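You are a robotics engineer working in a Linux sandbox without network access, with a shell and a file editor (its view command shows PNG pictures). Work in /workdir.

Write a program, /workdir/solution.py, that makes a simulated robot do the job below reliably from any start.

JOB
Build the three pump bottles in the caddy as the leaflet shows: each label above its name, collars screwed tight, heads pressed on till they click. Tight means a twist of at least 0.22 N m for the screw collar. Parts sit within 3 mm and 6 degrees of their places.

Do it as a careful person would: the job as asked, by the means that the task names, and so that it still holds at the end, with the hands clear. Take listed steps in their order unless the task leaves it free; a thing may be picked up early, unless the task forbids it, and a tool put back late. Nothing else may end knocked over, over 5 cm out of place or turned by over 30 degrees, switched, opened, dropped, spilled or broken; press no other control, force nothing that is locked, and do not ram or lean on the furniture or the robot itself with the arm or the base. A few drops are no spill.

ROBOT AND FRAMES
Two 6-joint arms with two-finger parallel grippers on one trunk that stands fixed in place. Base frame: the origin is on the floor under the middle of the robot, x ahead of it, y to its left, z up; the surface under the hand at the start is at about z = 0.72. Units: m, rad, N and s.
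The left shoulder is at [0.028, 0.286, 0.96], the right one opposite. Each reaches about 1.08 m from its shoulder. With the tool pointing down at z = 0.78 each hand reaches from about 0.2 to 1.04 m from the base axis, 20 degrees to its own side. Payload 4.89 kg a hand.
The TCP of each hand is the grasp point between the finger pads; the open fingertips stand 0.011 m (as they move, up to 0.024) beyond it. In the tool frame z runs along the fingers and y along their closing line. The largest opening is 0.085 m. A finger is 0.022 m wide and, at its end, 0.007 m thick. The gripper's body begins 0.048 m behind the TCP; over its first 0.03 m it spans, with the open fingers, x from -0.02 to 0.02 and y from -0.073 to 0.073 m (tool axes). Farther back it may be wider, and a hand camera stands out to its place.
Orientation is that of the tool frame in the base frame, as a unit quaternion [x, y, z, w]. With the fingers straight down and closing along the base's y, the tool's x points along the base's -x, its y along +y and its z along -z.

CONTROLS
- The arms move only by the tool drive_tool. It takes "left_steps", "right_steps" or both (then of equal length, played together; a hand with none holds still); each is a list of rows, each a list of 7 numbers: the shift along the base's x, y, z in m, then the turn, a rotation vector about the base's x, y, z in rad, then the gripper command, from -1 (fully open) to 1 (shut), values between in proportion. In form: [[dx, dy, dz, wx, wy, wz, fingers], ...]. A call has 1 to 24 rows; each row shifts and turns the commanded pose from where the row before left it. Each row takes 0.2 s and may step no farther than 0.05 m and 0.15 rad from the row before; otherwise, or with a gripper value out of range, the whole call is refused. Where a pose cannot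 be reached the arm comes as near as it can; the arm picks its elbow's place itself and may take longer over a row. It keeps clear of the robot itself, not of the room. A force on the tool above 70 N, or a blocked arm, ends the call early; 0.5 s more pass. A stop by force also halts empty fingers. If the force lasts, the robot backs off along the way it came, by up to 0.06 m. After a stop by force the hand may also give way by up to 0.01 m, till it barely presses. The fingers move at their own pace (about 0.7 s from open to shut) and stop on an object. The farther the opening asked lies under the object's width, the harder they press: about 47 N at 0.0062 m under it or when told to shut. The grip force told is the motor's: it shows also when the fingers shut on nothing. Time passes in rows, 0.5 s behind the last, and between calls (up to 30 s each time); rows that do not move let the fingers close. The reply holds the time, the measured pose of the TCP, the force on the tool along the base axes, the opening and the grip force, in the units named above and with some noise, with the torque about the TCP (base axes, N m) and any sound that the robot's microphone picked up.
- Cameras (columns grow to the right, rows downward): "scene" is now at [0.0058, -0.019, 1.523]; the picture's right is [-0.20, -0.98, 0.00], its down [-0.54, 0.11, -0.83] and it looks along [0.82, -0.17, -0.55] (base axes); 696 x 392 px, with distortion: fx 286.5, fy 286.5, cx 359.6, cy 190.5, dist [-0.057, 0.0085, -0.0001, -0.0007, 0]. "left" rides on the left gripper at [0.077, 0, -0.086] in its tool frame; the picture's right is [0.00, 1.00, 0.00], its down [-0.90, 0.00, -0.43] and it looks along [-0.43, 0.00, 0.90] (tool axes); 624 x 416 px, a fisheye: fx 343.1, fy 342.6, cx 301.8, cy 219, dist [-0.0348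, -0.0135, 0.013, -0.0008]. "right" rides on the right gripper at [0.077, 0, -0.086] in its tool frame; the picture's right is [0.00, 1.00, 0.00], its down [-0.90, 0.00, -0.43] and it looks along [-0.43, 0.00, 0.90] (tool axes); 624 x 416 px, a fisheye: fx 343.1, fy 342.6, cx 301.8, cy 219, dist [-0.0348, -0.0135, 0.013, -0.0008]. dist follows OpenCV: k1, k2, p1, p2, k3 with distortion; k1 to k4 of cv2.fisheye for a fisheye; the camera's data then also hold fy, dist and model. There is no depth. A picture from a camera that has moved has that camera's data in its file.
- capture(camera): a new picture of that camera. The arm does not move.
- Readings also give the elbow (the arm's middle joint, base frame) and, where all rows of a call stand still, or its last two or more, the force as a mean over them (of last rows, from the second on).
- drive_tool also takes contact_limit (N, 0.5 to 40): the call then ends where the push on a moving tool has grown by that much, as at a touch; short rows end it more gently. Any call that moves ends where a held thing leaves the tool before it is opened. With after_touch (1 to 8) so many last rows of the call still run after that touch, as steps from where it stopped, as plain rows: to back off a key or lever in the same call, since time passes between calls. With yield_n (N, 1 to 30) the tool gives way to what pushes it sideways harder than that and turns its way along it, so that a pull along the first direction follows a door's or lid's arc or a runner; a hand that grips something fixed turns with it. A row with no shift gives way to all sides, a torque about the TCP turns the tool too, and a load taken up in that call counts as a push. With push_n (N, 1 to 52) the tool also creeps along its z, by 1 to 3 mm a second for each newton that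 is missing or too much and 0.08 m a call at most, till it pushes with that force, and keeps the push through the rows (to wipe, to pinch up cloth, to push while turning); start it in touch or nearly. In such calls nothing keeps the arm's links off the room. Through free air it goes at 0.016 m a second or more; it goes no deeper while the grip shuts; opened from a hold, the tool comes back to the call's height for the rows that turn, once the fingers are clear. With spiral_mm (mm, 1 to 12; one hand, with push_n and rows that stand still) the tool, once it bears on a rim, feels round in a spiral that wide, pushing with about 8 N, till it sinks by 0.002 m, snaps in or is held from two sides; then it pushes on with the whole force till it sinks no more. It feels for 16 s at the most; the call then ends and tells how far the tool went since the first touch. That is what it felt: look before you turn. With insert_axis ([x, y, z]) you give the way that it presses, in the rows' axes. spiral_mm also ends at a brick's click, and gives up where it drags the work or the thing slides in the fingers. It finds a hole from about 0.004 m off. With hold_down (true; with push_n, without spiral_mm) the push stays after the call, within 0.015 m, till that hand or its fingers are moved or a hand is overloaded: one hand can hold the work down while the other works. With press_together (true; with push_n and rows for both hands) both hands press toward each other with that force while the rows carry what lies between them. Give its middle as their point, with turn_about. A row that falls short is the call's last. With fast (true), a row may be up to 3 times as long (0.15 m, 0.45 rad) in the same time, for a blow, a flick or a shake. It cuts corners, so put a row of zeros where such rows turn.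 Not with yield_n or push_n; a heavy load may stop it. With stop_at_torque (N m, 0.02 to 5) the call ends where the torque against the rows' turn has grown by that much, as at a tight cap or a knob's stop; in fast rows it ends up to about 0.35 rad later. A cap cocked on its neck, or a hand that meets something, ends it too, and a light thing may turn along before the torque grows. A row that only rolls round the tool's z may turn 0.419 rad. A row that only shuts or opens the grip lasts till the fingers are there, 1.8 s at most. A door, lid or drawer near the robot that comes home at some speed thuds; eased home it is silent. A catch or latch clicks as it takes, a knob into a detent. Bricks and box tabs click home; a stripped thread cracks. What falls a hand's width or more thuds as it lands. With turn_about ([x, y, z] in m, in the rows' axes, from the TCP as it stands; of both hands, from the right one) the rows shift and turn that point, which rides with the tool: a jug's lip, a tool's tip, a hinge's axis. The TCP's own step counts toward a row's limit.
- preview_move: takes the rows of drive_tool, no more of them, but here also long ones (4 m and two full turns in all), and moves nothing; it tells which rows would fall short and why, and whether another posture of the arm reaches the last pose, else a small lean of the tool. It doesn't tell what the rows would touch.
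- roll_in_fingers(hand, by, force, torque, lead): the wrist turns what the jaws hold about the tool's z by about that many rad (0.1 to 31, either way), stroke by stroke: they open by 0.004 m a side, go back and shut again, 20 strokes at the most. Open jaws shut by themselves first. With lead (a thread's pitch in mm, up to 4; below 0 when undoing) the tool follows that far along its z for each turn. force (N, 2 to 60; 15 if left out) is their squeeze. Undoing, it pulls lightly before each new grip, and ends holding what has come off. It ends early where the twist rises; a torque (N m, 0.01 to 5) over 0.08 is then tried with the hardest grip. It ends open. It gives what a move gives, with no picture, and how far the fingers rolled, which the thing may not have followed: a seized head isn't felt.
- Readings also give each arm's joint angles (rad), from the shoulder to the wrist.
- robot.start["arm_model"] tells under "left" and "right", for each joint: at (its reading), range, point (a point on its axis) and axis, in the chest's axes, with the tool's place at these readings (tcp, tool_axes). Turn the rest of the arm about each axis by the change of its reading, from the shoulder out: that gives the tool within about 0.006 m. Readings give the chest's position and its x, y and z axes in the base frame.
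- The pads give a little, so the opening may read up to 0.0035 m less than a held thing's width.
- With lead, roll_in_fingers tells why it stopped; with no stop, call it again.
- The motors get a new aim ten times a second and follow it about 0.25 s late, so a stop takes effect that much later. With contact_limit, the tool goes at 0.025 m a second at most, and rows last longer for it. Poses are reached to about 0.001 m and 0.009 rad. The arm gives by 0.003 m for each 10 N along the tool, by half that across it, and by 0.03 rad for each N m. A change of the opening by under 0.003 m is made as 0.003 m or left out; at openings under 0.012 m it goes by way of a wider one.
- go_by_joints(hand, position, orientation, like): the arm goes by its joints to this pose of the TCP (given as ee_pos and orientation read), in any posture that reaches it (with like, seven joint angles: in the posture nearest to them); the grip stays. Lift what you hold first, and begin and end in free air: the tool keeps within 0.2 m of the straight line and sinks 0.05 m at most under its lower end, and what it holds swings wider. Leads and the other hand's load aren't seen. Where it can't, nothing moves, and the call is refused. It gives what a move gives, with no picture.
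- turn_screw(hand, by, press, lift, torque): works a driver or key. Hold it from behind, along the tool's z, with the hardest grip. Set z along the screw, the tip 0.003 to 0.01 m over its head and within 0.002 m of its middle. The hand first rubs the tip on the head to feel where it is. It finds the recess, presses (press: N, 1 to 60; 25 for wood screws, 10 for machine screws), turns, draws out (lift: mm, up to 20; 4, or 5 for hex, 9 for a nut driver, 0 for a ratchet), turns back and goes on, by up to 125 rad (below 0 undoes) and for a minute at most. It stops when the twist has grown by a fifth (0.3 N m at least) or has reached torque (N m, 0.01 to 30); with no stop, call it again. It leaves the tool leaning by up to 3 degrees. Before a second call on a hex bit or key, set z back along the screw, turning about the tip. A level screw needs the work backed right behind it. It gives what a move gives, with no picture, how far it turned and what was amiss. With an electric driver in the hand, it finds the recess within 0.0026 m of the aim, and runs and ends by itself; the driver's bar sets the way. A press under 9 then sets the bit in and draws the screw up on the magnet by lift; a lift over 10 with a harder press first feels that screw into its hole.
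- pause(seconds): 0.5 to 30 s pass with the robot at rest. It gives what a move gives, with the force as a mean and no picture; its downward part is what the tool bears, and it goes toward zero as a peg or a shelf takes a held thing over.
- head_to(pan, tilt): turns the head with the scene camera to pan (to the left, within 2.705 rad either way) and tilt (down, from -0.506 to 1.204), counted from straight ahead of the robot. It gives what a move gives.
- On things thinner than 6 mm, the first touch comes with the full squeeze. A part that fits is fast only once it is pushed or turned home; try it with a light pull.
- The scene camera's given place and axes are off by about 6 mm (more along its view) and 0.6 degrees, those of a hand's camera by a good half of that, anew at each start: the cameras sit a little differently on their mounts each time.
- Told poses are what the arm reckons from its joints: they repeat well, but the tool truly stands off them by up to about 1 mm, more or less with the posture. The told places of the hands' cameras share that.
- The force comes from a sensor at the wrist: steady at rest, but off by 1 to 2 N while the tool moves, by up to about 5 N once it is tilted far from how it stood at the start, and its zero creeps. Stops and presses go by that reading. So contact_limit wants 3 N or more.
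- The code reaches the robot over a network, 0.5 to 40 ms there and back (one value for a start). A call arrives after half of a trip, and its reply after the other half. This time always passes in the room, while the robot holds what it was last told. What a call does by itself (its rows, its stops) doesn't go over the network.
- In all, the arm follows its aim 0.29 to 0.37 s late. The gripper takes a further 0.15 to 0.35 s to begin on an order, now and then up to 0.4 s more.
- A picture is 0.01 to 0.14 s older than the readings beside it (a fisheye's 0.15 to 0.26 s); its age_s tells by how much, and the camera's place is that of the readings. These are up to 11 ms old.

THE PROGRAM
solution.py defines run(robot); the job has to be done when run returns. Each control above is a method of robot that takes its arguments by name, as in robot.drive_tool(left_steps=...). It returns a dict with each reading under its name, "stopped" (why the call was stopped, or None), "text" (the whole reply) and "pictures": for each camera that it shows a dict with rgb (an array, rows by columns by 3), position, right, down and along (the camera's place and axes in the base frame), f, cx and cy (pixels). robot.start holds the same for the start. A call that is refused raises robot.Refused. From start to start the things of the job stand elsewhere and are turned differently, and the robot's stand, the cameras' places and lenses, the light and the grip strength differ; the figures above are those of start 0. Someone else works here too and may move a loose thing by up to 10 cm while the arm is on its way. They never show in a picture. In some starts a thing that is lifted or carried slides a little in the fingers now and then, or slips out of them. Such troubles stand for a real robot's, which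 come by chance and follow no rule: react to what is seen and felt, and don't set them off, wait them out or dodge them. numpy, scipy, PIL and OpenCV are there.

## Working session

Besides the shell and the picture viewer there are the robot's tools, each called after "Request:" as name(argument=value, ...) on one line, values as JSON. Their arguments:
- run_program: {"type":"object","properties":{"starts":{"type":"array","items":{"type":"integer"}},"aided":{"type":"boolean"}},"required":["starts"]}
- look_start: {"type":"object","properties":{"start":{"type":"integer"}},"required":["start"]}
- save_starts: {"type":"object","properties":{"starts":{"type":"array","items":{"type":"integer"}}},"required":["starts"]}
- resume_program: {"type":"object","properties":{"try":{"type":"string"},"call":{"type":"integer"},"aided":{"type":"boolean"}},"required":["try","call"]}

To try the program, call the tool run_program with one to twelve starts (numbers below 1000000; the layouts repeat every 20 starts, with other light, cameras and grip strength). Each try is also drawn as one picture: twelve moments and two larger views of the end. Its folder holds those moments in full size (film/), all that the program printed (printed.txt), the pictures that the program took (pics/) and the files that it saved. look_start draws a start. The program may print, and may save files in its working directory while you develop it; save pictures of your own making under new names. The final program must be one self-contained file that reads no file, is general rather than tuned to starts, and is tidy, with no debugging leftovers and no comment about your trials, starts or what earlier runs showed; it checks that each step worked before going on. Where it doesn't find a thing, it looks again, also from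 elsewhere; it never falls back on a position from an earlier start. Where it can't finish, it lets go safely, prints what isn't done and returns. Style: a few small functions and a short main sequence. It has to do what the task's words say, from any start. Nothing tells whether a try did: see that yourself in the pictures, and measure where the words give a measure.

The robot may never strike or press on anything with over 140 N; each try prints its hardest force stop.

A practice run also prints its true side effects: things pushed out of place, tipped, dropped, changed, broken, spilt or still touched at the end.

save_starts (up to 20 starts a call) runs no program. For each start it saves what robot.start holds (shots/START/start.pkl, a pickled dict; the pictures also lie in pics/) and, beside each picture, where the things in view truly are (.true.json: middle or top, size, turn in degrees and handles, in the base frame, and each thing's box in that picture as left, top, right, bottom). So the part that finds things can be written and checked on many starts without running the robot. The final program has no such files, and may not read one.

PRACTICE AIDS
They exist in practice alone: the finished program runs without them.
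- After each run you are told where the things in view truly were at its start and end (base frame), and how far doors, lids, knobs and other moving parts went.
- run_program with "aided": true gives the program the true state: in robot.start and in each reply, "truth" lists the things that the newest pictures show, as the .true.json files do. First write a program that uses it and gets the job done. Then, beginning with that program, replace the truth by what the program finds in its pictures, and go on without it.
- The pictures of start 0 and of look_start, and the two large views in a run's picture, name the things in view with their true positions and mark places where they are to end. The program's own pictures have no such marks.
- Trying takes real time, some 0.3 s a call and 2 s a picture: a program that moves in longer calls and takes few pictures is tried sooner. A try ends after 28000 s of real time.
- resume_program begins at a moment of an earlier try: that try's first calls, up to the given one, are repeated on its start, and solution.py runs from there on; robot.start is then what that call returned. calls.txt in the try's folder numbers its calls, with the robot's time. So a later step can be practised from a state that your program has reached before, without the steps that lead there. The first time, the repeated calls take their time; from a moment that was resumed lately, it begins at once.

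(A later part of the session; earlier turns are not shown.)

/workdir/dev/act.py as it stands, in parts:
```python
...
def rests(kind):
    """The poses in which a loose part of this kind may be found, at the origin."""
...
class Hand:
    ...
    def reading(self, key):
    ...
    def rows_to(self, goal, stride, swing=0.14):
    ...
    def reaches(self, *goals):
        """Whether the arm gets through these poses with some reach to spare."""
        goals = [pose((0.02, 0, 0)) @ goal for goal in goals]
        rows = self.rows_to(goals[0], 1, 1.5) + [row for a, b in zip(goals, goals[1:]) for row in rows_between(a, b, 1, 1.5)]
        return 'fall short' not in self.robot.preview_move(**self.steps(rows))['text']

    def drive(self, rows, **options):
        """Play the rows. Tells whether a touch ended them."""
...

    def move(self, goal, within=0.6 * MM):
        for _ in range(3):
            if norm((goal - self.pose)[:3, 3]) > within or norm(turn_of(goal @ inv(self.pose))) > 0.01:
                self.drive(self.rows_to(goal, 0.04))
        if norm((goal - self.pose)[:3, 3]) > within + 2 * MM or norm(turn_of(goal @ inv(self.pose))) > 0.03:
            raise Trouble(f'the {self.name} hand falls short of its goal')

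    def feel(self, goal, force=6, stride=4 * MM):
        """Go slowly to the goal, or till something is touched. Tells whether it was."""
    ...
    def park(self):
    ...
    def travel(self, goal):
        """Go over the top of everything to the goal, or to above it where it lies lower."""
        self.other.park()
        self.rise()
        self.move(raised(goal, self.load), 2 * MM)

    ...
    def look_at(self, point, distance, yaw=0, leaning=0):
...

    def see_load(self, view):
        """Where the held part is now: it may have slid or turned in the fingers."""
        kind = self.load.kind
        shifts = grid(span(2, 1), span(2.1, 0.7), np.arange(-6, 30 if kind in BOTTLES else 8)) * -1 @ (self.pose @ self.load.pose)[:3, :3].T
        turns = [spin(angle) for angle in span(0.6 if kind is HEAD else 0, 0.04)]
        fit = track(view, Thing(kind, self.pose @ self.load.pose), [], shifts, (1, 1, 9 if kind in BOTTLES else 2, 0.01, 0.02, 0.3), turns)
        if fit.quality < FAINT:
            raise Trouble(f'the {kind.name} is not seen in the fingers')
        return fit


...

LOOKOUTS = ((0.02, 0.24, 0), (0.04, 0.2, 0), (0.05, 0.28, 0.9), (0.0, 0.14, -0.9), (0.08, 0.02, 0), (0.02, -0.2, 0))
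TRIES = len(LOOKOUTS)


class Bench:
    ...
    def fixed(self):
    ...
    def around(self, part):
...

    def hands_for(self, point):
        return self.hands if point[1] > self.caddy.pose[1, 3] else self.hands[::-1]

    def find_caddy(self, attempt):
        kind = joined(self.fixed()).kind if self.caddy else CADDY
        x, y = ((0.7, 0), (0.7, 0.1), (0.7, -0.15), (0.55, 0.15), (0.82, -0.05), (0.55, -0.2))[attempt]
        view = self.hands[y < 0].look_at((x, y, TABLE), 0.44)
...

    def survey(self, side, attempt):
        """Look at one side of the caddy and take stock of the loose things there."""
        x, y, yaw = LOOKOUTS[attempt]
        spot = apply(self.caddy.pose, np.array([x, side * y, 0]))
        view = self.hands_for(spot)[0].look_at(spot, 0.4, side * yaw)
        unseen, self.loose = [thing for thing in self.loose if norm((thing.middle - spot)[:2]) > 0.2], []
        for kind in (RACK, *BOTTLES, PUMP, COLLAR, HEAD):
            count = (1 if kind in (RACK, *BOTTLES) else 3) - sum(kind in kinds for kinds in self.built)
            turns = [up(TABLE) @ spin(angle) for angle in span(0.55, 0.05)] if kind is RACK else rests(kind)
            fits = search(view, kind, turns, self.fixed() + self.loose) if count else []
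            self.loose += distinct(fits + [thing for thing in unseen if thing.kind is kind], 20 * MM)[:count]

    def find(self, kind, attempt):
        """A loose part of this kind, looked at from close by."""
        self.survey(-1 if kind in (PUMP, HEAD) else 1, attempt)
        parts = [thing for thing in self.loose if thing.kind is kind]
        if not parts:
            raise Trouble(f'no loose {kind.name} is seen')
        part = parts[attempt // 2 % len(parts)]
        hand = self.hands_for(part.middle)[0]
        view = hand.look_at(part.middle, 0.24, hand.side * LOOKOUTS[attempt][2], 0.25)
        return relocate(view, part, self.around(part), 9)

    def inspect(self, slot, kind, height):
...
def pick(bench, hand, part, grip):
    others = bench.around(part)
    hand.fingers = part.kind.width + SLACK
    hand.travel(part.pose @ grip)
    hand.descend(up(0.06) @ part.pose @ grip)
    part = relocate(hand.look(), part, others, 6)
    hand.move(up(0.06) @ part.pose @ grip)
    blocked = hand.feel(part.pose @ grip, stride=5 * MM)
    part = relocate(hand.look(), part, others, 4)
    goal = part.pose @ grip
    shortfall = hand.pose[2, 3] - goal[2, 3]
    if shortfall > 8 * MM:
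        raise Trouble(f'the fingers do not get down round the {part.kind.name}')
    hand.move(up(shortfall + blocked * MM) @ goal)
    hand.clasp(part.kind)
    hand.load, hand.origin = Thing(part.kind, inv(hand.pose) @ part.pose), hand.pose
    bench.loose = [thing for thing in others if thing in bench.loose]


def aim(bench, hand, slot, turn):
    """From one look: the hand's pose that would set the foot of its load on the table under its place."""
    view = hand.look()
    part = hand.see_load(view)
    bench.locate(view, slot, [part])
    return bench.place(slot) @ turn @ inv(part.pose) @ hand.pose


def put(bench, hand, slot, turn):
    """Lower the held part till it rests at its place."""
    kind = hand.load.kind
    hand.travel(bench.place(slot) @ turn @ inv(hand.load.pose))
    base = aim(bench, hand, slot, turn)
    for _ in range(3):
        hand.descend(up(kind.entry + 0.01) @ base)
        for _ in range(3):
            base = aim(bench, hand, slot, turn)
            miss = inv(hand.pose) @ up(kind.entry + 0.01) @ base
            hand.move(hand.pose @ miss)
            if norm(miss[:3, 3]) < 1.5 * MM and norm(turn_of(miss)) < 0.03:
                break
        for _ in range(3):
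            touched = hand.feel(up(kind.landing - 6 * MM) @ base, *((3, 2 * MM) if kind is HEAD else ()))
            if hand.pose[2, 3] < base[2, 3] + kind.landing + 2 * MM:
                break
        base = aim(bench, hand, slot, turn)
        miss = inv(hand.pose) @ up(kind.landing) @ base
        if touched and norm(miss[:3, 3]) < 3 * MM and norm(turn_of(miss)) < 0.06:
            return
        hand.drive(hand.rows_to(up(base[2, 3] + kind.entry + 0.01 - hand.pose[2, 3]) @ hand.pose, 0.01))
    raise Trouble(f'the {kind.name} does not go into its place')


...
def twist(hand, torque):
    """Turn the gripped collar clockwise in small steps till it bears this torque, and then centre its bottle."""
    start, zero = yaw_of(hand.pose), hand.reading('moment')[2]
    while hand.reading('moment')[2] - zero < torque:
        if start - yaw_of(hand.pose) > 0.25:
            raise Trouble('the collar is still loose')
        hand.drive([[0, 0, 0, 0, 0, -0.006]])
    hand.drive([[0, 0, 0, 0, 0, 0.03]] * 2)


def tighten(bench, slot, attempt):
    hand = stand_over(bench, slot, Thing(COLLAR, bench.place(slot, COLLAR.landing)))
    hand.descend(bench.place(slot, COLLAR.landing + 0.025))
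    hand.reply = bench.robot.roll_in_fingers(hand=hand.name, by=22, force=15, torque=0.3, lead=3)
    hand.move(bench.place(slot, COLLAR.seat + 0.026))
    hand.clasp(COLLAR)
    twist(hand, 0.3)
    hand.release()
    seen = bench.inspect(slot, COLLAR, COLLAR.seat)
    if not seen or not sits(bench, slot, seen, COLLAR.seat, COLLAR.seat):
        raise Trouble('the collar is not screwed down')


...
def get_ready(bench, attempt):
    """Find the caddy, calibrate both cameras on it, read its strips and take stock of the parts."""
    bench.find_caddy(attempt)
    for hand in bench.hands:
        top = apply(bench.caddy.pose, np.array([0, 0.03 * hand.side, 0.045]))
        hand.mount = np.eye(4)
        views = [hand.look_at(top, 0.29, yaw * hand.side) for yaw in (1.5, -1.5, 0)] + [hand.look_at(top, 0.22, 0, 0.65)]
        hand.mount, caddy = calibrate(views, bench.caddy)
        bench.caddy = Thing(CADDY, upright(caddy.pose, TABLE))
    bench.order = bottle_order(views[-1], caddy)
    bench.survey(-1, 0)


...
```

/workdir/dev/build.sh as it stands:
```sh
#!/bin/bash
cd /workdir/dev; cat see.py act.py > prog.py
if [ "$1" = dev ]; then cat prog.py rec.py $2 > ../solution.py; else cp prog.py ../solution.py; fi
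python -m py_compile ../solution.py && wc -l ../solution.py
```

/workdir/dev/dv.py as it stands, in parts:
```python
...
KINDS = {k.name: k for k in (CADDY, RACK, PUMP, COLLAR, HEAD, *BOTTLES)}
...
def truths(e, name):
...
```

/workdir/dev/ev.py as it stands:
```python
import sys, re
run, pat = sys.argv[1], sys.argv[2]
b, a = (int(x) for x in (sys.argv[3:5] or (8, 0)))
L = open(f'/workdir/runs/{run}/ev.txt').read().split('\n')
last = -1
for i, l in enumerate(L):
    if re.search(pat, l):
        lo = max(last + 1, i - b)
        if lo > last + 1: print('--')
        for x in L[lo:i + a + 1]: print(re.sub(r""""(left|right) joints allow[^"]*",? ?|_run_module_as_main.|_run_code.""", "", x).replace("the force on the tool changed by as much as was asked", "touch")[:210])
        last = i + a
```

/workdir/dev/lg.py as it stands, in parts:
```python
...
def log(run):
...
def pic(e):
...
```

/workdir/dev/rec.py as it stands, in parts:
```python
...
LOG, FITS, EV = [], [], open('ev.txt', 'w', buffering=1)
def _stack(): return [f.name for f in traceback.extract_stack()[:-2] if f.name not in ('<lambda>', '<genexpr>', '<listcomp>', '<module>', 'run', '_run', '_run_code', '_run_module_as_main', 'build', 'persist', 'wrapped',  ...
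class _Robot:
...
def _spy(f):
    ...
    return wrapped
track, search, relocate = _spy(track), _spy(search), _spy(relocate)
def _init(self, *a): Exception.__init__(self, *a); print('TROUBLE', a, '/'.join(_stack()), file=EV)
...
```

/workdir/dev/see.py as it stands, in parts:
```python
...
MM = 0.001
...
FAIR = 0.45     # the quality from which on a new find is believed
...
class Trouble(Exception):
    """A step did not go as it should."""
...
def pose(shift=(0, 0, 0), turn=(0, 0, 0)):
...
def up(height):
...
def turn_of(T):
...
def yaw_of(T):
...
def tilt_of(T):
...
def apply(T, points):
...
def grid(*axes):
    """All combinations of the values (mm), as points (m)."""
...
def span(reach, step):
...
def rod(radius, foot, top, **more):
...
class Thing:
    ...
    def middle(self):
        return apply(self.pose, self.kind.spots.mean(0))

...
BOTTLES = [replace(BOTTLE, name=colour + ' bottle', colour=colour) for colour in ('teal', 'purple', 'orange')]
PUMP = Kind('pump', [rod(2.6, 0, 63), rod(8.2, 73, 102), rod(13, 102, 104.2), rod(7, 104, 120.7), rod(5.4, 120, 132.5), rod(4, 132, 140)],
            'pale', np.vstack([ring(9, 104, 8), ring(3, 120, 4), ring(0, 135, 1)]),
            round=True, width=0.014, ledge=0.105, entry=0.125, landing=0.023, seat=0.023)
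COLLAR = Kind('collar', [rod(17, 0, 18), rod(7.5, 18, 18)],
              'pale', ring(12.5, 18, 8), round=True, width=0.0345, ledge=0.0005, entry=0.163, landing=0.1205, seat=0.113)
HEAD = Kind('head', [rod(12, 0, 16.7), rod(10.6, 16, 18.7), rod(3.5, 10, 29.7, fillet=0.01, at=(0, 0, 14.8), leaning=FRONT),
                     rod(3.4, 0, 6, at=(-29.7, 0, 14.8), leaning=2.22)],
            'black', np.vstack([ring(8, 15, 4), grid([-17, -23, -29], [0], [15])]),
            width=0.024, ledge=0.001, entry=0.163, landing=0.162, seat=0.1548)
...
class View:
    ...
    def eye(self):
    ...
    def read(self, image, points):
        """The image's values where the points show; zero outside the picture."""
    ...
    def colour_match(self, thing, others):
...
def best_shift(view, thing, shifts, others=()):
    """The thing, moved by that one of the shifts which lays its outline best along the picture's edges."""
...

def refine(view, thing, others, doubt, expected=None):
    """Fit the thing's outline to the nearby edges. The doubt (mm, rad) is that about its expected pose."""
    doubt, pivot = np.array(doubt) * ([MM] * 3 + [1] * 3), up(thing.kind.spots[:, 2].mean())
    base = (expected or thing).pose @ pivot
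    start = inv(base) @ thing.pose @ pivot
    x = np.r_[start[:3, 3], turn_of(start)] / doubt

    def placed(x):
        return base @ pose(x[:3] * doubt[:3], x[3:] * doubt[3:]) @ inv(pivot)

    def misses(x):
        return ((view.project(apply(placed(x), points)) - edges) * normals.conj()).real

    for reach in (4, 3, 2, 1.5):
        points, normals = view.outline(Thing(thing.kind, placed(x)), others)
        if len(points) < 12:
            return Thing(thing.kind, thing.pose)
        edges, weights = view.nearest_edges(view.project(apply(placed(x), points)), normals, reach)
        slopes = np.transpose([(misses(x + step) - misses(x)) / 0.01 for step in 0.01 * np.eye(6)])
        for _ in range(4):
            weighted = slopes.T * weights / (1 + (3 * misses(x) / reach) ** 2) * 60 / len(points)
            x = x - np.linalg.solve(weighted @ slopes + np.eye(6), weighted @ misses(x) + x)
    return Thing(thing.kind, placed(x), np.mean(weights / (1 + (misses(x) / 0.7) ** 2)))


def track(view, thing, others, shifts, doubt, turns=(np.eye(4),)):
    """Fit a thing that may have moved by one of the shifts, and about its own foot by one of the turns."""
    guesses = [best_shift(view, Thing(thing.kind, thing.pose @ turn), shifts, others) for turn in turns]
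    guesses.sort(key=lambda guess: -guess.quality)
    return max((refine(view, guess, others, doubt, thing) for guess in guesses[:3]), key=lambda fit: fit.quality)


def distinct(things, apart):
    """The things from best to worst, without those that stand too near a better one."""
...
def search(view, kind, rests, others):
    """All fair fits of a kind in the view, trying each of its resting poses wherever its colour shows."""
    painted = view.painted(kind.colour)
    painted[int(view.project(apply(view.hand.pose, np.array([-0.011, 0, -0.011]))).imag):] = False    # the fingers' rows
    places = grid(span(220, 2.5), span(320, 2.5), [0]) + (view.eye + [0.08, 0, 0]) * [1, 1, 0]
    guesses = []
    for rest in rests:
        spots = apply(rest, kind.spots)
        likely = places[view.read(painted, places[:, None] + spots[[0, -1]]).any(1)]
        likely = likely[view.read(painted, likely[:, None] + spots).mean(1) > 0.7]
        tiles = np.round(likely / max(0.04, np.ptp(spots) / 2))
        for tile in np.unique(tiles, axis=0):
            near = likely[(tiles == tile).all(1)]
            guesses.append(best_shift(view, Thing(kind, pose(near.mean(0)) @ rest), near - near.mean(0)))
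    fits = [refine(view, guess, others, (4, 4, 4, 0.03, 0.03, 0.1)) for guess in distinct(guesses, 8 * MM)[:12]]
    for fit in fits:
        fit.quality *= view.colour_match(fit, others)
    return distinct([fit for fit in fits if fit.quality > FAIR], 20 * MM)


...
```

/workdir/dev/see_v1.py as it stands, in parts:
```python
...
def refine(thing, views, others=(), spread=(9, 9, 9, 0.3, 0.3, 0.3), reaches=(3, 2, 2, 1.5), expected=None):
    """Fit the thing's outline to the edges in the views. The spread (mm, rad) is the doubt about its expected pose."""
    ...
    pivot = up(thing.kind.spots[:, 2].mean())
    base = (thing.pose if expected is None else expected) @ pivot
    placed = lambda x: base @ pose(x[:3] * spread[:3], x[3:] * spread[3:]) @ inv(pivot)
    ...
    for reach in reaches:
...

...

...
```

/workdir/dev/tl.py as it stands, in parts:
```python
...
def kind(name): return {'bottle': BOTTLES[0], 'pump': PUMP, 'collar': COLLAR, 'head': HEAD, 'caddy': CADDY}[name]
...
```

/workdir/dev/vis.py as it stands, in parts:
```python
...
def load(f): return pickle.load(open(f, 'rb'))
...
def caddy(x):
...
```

```bash
cd /workdir
python - <<'E'
s=open('dev/see.py').read()
def rep(a,b):
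    global s
    assert s.count(a)==1,(s.count(a),a)
    s=s.replace(a,b)
rep("""        return apply(self.pose, self.kind.spots.mean(0))""","""        main = self.kind.blocks[0]
        return (self.pose @ main.frame @ up((main.foot + main.top) / 2))[:3, 3]""")
rep("[rod(2.6, 0, 63), rod(8.2, 73, 102), rod(13, 102, 104.2), rod(7, 104, 120.7),","[rod(13, 102, 104.2), rod(2.6, 0, 63), rod(8.2, 73, 102), rod(7, 104, 120.7),")
rep("def refine(view, thing, others, doubt, expected=None):","def refine(view, thing, others, doubt, expected=None):")
rep("base = (expected or thing).pose @ pivot","base = (thing.pose if expected is None else expected) @ pivot")
rep("""    guesses = [best_shift(view, Thing(thing.kind, thing.pose @ turn), shifts, others) for turn in turns]
    guesses.sort(key=lambda guess: -guess.quality)
    return max((refine(view, guess, others, doubt, thing) for guess in guesses[:3]), key=lambda fit: fit.quality)
""","""    guesses = [(best_shift(view, Thing(thing.kind, thing.pose @ turn), shifts, others), thing.pose @ turn) for turn in turns]
    guesses.sort(key=lambda guess: -guess[0].quality)
    return max((refine(view, guess, others, doubt, start) for guess, start in guesses[:4]), key=lambda fit: fit.quality)


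def identify(view, thing, rests, others, reach):
    \"\"\"Fit a thing in each resting pose on its line of sight. An upright pose is preferred.\"\"\"
    sight, fits = thing.middle - view.eye, []
    for standing, odds in ((True, 1), (False, 0.88)):
        middles = [(rest, Thing(thing.kind, rest).middle) for rest in rests if (tilt_of(rest) < 0.1) == standing]
        turns = [inv(thing.pose) @ pose(view.eye + sight * (m[2] - view.eye[2]) / sight[2] - m) @ rest for rest, m in middles]
        if turns:
            fits.append(track(view, thing, others, grid(span(reach, 1), span(reach, 1), [0]), (4, 4, 5, *[0.01 if standing else 0.1] * 2, 0.15), turns))
            fits[-1].quality *= odds * view.colour_match(fits[-1], others)
    return max(fits, key=lambda fit: fit.quality)
""")
rep("""    fits = [refine(view, guess, others, (4, 4, 4, 0.03, 0.03, 0.1)) for guess in distinct(guesses, 8 * MM)[:12]]
    for fit in fits:
        fit.quality *= view.colour_match(fit, others)
""","""    fits = [identify(view, guess, rests, others, 4) for guess in distinct(guesses, 15 * MM)[:6] if guess.quality > 0.1]
""")
open('dev/see.py','w').write(s)

s=open('dev/act.py').read()
rep("""        goals = [pose((0.02, 0, 0)) @ goal for goal in goals]
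""","""        self.other.park()
        goals = [pose((0.02, 0, 0)) @ goal for goal in goals]
""")
rep("def move(self, goal, within=0.6 * MM):","def move(self, goal, within=0.8 * MM):")
rep("> 0.01:\n                self.drive(self.rows_to(goal, 0.04))","> 0.012:\n                self.drive(self.rows_to(goal, 0.04))")
rep("def see_load(self, view):","def see_load(self, view, others):")
rep("fit = track(view, Thing(kind, self.pose @ self.load.pose), [], shifts,","fit = track(view, Thing(kind, self.pose @ self.load.pose), others, shifts,")
rep("part = hand.see_load(view)","part = hand.see_load(view, bench.fixed())")
rep("""LOOKOUTS = ((0.02, 0.24, 0), (0.04, 0.2, 0), (0.05, 0.28, 0.9), (0.0, 0.14, -0.9), (0.08, 0.02, 0), (0.02, -0.2, 0))
TRIES = len(LOOKOUTS)
""","""LOOKOUTS = (    # spots to look at, ahead of the caddy and to one side of it, and the hand's yaw and lean
    (0.06, 0.24, 0, 0), (0.04, 0.22, 0, 0.45), (0.06, 0.26, 0.9, 0.1), (0.04, 0.2, -0.9, 0.1),
    (0.08, 0.02, 0, 0), (-0.08, 0.3, 0, 0), (0.06, 0.42, 0, 0.2), (0.06, -0.22, 0, 0))
TRIES = 6
""")
rep("""    def hands_for(self, point):
        return self.hands if point[1] > self.caddy.pose[1, 3] else self.hands[::-1]
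""","""    def hands_for(self, point):
        \"\"\"The hands, the handier one first: near the caddy the one that is there already.\"\"\"
        if norm((point - self.caddy.middle)[:2]) < 0.1:
            return sorted(self.hands, key=lambda hand: norm(hand.pose[:2, 3] - point[:2]))
        return self.hands if point[1] > self.caddy.middle[1] else self.hands[::-1]
""")
rep("""    def survey(self, side, attempt):
        \"\"\"Look at one side of the caddy and take stock of the loose things there.\"\"\"
        x, y, yaw = LOOKOUTS[attempt]
""","""    def survey(self, side, x, y, yaw, leaning):
        \"\"\"Look at one side of the caddy and take stock of the loose things there.\"\"\"
""")
rep("look_at(spot, 0.4, side * yaw)","look_at(spot, 0.42, side * yaw, leaning)")
rep("""        self.survey(-1 if kind in (PUMP, HEAD) else 1, attempt)
        parts = [thing for thing in self.loose if thing.kind is kind]
        if not parts:
            raise Trouble(f'no loose {kind.name} is seen')
        part = parts[attempt // 2 % len(parts)]
        hand = self.hands_for(part.middle)[0]
        view = hand.look_at(part.middle, 0.24, hand.side * LOOKOUTS[attempt][2], 0.25)
        return relocate(view, part, self.around(part), 9)
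""","""        side = -1 if kind in (PUMP, HEAD) else 1
        for x, y, yaw, leaning in LOOKOUTS[attempt // 2:]:
            self.survey(side, x, y, yaw, leaning)
            parts = [thing for thing in self.loose if thing.kind is kind]
            for part in parts[::-1 if attempt > 2 else 1]:
                view = self.hands_for(part.middle)[0].look_at(part.middle, 0.22, side * yaw, max(leaning, 0.3))
                seen = identify(view, part, rests(kind), self.around(part), 8)
                self.loose.remove(part)
                if seen.quality > FAIR:
                    return seen
        raise Trouble(f'no loose {kind.name} is seen')
""")
rep("""    bench.loose = [thing for thing in others if thing in bench.loose]
""","")
rep("""            touched = hand.feel(up(kind.landing - 6 * MM) @ base, *((3, 2 * MM) if kind is HEAD else ()))
            if hand.pose[2, 3] < base[2, 3] + kind.landing + 2 * MM:
                break
        base = aim(bench, hand, slot, turn)
        miss = inv(hand.pose) @ up(kind.landing) @ base
        if touched and norm(miss[:3, 3]) < 3 * MM and norm(turn_of(miss)) < 0.06:
            return
""","""            hand.feel(up(kind.landing - 6 * MM) @ base, *((3, 2 * MM) if kind is HEAD else ()))
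            if hand.pose[2, 3] < base[2, 3] + kind.landing + 2 * MM:
                return
        base = aim(bench, hand, slot, turn)
        if hand.pose[2, 3] < base[2, 3] + kind.landing + 2 * MM:
            return
""")
rep("""        if start - yaw_of(hand.pose) > 0.25:
            raise Trouble('the collar is still loose')
        hand.drive([[0, 0, 0, 0, 0, -0.006]])
""","""        if start - yaw_of(hand.pose) > 0.4:
            raise Trouble('the collar is still loose')
        hand.drive([[0, 0, 0, 0, 0, -0.004 if hand.reading('moment')[2] - zero > 0.04 else -0.008]])
""")
rep("force=15, torque=0.3, lead=3","force=7, torque=0.08, lead=3")
rep("twist(hand, 0.3)","twist(hand, 0.36)")
rep("bench.survey(-1, 0)","bench.survey(-1, *LOOKOUTS[0])")
open('dev/act.py','w').write(s)
s=open('dev/rec.py').read()
rep("track, search, relocate = _spy(track), _spy(search), _spy(relocate)","""_track, _identify = _spy(track), _spy(identify)
track0, identify0 = track, identify
def track(*a, **k): return (track0 if sys._getframe(1).f_code.co_name in ('identify', 'relocate') else _track)(*a, **k)
def identify(*a, **k): return (_identify if sys._getframe(1).f_code.co_name == 'find' else identify0)(*a, **k)
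search, relocate = _spy(search), _spy(relocate)""")
rep("'wrapped', 'call')","'wrapped', 'call', 'track', 'identify')")
open('dev/rec.py','w').write(s)
E
dev/build.sh dev; cat > dev/t1.py <<'E'
from dv import *
for run in ('018_start0', '018_start16')[int(sys.argv[1])::2]:
    for i, e in enumerate(log(run)):
        v = view(run, i)
        if e['tag'].endswith('find/look_at'):
            f = [f for f in fits(run)[0] if f['pic'] == i][-1]; K = KINDS[f['kind']]; t0 = time.time()
            r = identify(v, Thing(K, f['pose']), rests(K), [], 8); name = K.name.split()[-1]
            T, t = min(truths(e, name), key=lambda t: norm(t[0][:3, 3] - r.pose[:3, 3]))
            print(run[4:], i, K.name, 'err', (r.pose - T)[:3, 3] * 1e3, 'yaw %.0f tilt %.0f/%d q %.2f (was %.2f) %.1fs' % (np.degrees(yaw_of(r.pose) - yaw_of(T)), np.degrees(tilt_of(r.pose)), t['tilt'], r.quality, f['q'], time.time() - t0))
        if 'survey' in e['tag'] and i in (51, 92, 107, 104):
            for K in (HEAD, COLLAR):
                t0 = time.time(); r = search(v, K, rests(K), [])
                print('   ', i, K.name, [((x.pose[:3, 3] * 1e3).round().tolist(), round(np.degrees(yaw_of(x.pose))), round(np.degrees(tilt_of(x.pose))), round(float(x.quality), 2)) for x in r], round(time.time() - t0, 1))
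E
cd dev; export OMP_NUM_THREADS=1 OPENBLAS_NUM_THREADS=1; python t1.py 0 > d1.txt & python t1.py 1 > d2.txt; wait; cat d1.txt d2.txt
```

```text
948 ../solution.py
start0 11 teal bottle err [-0.53  0.56  0.22] yaw 0 tilt 0/0 q 0.68 (was 0.67) 0.3s
start0 19 purple bottle err [ 0.1  -0.5   0.19] yaw 0 tilt 0/0 q 0.68 (was 0.68) 0.3s
start0 28 orange bottle err [0.08 0.1  0.24] yaw -0 tilt 0/0 q 0.71 (was 0.70) 0.3s
start0 36 pump err [ 1.13 -0.79 -1.01] yaw -0 tilt 0/0 q 0.47 (was 0.48) 0.1s
start0 44 pump err [ 0.75 -1.15 -0.39] yaw -0 tilt 0/0 q 0.46 (was 0.51) 0.1s
    51 head [([721.0, -340.0, 725.0], -1, 0, 0.67), ([721.0, -214.0, 726.0], 1, 0, 0.65), ([721.0, -277.0, 726.0], 0, 0, 0.65)] 2.7
    51 collar [([877.0, -282.0, 731.0], -1, 31, 0.52)] 1.8
start0 54 pump err [ 1.1  -1.06 -0.99] yaw -0 tilt 0/0 q 0.46 (was 0.51) 0.1s
start0 63 pump err [ 0.79 -1.41 -0.53] yaw -1 tilt 0/0 q 0.45 (was 0.54) 0.2s
start0 72 pump err [ 1.08 -0.22 -1.63] yaw -2 tilt 0/0 q 0.43 (was 0.33) 0.1s
start0 85 pump err [ 0.23 -1.66 -0.97] yaw 0 tilt 0/0 q 0.47 (was 0.57) 0.1s
    92 head [] 2.8
    92 collar [([707.0, 123.0, 725.0], 0, 0, 0.85), ([711.0, 216.0, 724.0], 0, 0, 0.8), ([710.0, 278.0, 727.0], 0, 0, 0.77)] 1.4
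start0 93 collar err [ 1.2  -0.23 -2.57] yaw -76 tilt 0/0 q 0.76 (was 0.62) 0.2s
start0 98 collar err [ 0.95 -0.52 -1.49] yaw -76 tilt 0/0 q 0.75 (was 0.75) 0.4s
    107 head [] 2.6
    107 collar [([711.0, 216.0, 724.0], 0, 0, 0.76), ([710.0, 277.0, 729.0], 0, 0, 0.73), ([787.0, -42.0, 727.0], 0, 28, 0.49)] 2.3
start0 108 collar err [ 1.15 -0.72 -2.61] yaw -0 tilt 0/0 q 0.73 (was 0.63) 0.2s
start0 114 collar err [ 0.55 -0.17 -2.08] yaw -0 tilt 0/0 q 0.77 (was 0.77) 0.3s
start0 124 collar err [ 2.13 -0.4  -4.33] yaw -0 tilt 0/0 q 0.73 (was 0.63) 0.2s
start0 130 collar err [ 0.97 -0.25 -2.01] yaw -0 tilt 0/0 q 0.77 (was 0.76) 0.4s
start0 140 head err [ 1.48 -0.44 -4.01] yaw -0 tilt 0/0 q 0.62 (was 0.62) 0.7s
start0 150 head err [ 2.22 -0.06 -3.65] yaw -0 tilt 0/0 q 0.64 (was 0.64) 0.3s
start0 160 head err [ 1.92 -0.26 -4.29] yaw -1 tilt 0/0 q 0.65 (was 0.65) 0.3s
start16 11 teal bottle err [0.1  0.53 0.77] yaw -0 tilt 0/0 q 0.69 (was 0.68) 0.3s
start16 19 purple bottle err [ 0.16 -0.51 -0.34] yaw -0 tilt 0/0 q 0.67 (was 0.67) 0.3s
start16 27 orange bottle err [0.02 0.17 1.09] yaw -0 tilt 0/0 q 0.71 (was 0.70) 0.2s
start16 37 pump err [ 1.83  0.46 -0.91] yaw 0 tilt 0/0 q 0.56 (was 0.66) 0.1s
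start16 47 pump err [ 2.59 -0.11 -1.67] yaw 0 tilt 0/0 q 0.56 (was 0.65) 0.1s
start16 57 pump err [ 2.51 -0.02 -1.26] yaw -0 tilt 0/0 q 0.54 (was 0.64) 0.1s
start16 65 collar err [ 1.33 -0.27 -1.84] yaw -0 tilt 0/0 q 0.74 (was 0.74) 0.4s
start16 75 collar err [ 1.97 -0.07 -3.4 ] yaw -0 tilt 0/0 q 0.76 (was 0.63) 0.2s
start16 80 collar err [ 1.43 -0.02 -2.36] yaw -0 tilt 0/0 q 0.78 (was 0.78) 0.2s
start16 90 collar err [ 6.1  -3.2  -3.57] yaw 27 tilt 22/25 q 0.69 (was 0.73) 0.2s
start16 100 head err [ 2.42  0.05 -2.84] yaw -0 tilt 0/0 q 0.64 (was 0.64) 0.3s
    104 head [([721.0, -340.0, 726.0], -1, 0, 0.71), ([721.0, -277.0, 727.0], -1, 0, 0.7)] 2.5
    104 collar [] 0.8
start16 105 head err [ 2.29  0.12 -2.76] yaw 0 tilt 0/0 q 0.66 (was 0.63) 0.3s
start16 115 head err [ 2.12  0.03 -2.29] yaw -0 tilt 0/0 q 0.63 (was 0.63) 0.7s
start16 125 head err [-10.47   8.33  -2.54] yaw 87 tilt 0/90 q 0.31 (was 0.39) 0.4s
start16 134 head err [-10.28   7.87  -4.87] yaw 85 tilt 0/90 q 0.28 (was 0.36) 0.8s
```

```bash
cd /workdir; python - <<'E'
import sys; sys.path.insert(0,'dev')
from dv import *
L=log('018_start16')
for i in range(123,len(L)): print(i,L[i]['tag'][-35:],[t[1] for t in truths(L[i],'head') if t[1]['centre'][2]<.8])
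E
python dev/dv.py 0.8 3 018_start16:{124,125,126,128,133,134}
```

```text
123 un_code/point_spout/inspect/look_at [{'name': 'pump head', 'centre': [0.79, -0.224, 0.738], 'size': [0.024, 0.048, 0.019], 'yaw': -74.0, 'tilt': 90, 'foot_top_z': [0.72, 0.756]}]
124 _run_code/bring/find/survey/look_at [{'name': 'pump head', 'centre': [0.79, -0.224, 0.738], 'size': [0.024, 0.048, 0.019], 'yaw': -74.0, 'tilt': 90, 'foot_top_z': [0.72, 0.756]}]
125 s_main/_run_code/bring/find/look_at [{'name': 'pump head', 'centre': [0.79, -0.224, 0.738], 'size': [0.024, 0.048, 0.019], 'yaw': -74.0, 'tilt': 90, 'foot_top_z': [0.72, 0.756]}]
126 ain/_run_code/bring/inspect/look_at [{'name': 'pump head', 'centre': [0.79, -0.224, 0.738], 'size': [0.024, 0.048, 0.019], 'yaw': -74.0, 'tilt': 90, 'foot_top_z': [0.72, 0.756]}]
127 _run_code/bring/find/survey/look_at [{'name': 'pump head', 'centre': [0.79, -0.224, 0.738], 'size': [0.024, 0.048, 0.019], 'yaw': -74.0, 'tilt': 90, 'foot_top_z': [0.72, 0.756]}]
128 s_main/_run_code/find_caddy/look_at [{'name': 'pump head', 'centre': [0.79, -0.224, 0.738], 'size': [0.024, 0.048, 0.019], 'yaw': -74.0, 'tilt': 90, 'foot_top_z': [0.72, 0.756]}]
129 ain/_run_code/bring/inspect/look_at [{'name': 'pump head', 'centre': [0.79, -0.224, 0.738], 'size': [0.024, 0.048, 0.019], 'yaw': -74.0, 'tilt': 90, 'foot_top_z': [0.72, 0.756]}]
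130 _run_code/bring/find/survey/look_at [{'name': 'pump head', 'centre': [0.79, -0.224, 0.738], 'size': [0.024, 0.048, 0.019], 'yaw': -74.0, 'tilt': 90, 'foot_top_z': [0.72, 0.756]}]
131 s_main/_run_code/find_caddy/look_at [{'name': 'pump head', 'centre': [0.79, -0.224, 0.738], 'size': [0.024, 0.048, 0.019], 'yaw': -74.0, 'tilt': 90, 'foot_top_z': [0.72, 0.756]}]
132 ain/_run_code/bring/inspect/look_at [{'name': 'pump head', 'centre': [0.79, -0.224, 0.738], 'size': [0.024, 0.048, 0.019], 'yaw': -74.0, 'tilt': 90, 'foot_top_z': [0.72, 0.756]}]
133 _run_code/bring/find/survey/look_at [{'name': 'pump head', 'centre': [0.79, -0.224, 0.738], 'size': [0.024, 0.048, 0.019], 'yaw': -74.0, 'tilt': 90, 'foot_top_z': [0.72, 0.756]}]
134 s_main/_run_code/bring/find/look_at [{'name': 'pump head', 'centre': [0.79, -0.224, 0.738], 'size': [0.024, 0.048, 0.019], 'yaw': -74.0, 'tilt': 90, 'foot_top_z': [0.72, 0.756]}]
135 s_main/_run_code/find_caddy/look_at [{'name': 'pump head', 'centre': [0.79, -0.224, 0.738], 'size': [0.024, 0.048, 0.019], 'yaw': -74.0, 'tilt': 90, 'foot_top_z': [0.72, 0.756]}]
136 ain/_run_code/bring/inspect/look_at [{'name': 'pump head', 'centre': [0.79, -0.224, 0.738], 'size': [0.024, 0.048, 0.019], 'yaw': -74.0, 'tilt': 90, 'foot_top_z': [0.72, 0.756]}]
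137 _run_code/bring/find/survey/look_at [{'name': 'pump head', 'centre': [0.79, -0.224, 0.738], 'size': [0.024, 0.048, 0.019], 'yaw': -74.0, 'tilt': 90, 'foot_top_z': [0.72, 0.756]}]
138 s_main/_run_code/find_caddy/look_at [{'name': 'pump head', 'centre': [0.79, -0.224, 0.738], 'size': [0.024, 0.048, 0.019], 'yaw': -74.0, 'tilt': 90, 'foot_top_z': [0.72, 0.756]}]
```

View /workdir/pics/m.png

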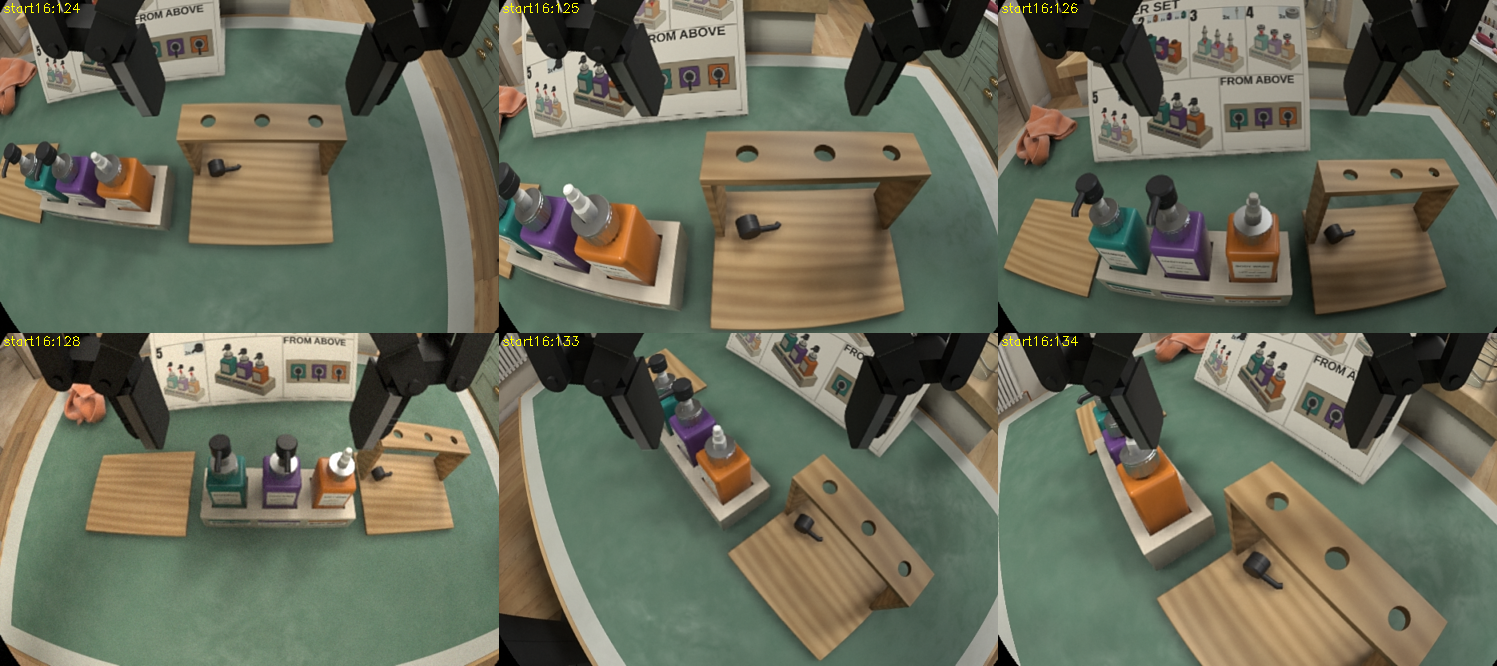

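```bash
cd /workdir; sed -i 's/                if seen.quality > FAIR:/                if seen.quality > 0.4:/' dev/act.py; dev/build.sh dev
```

```text
948 ../solution.py
```

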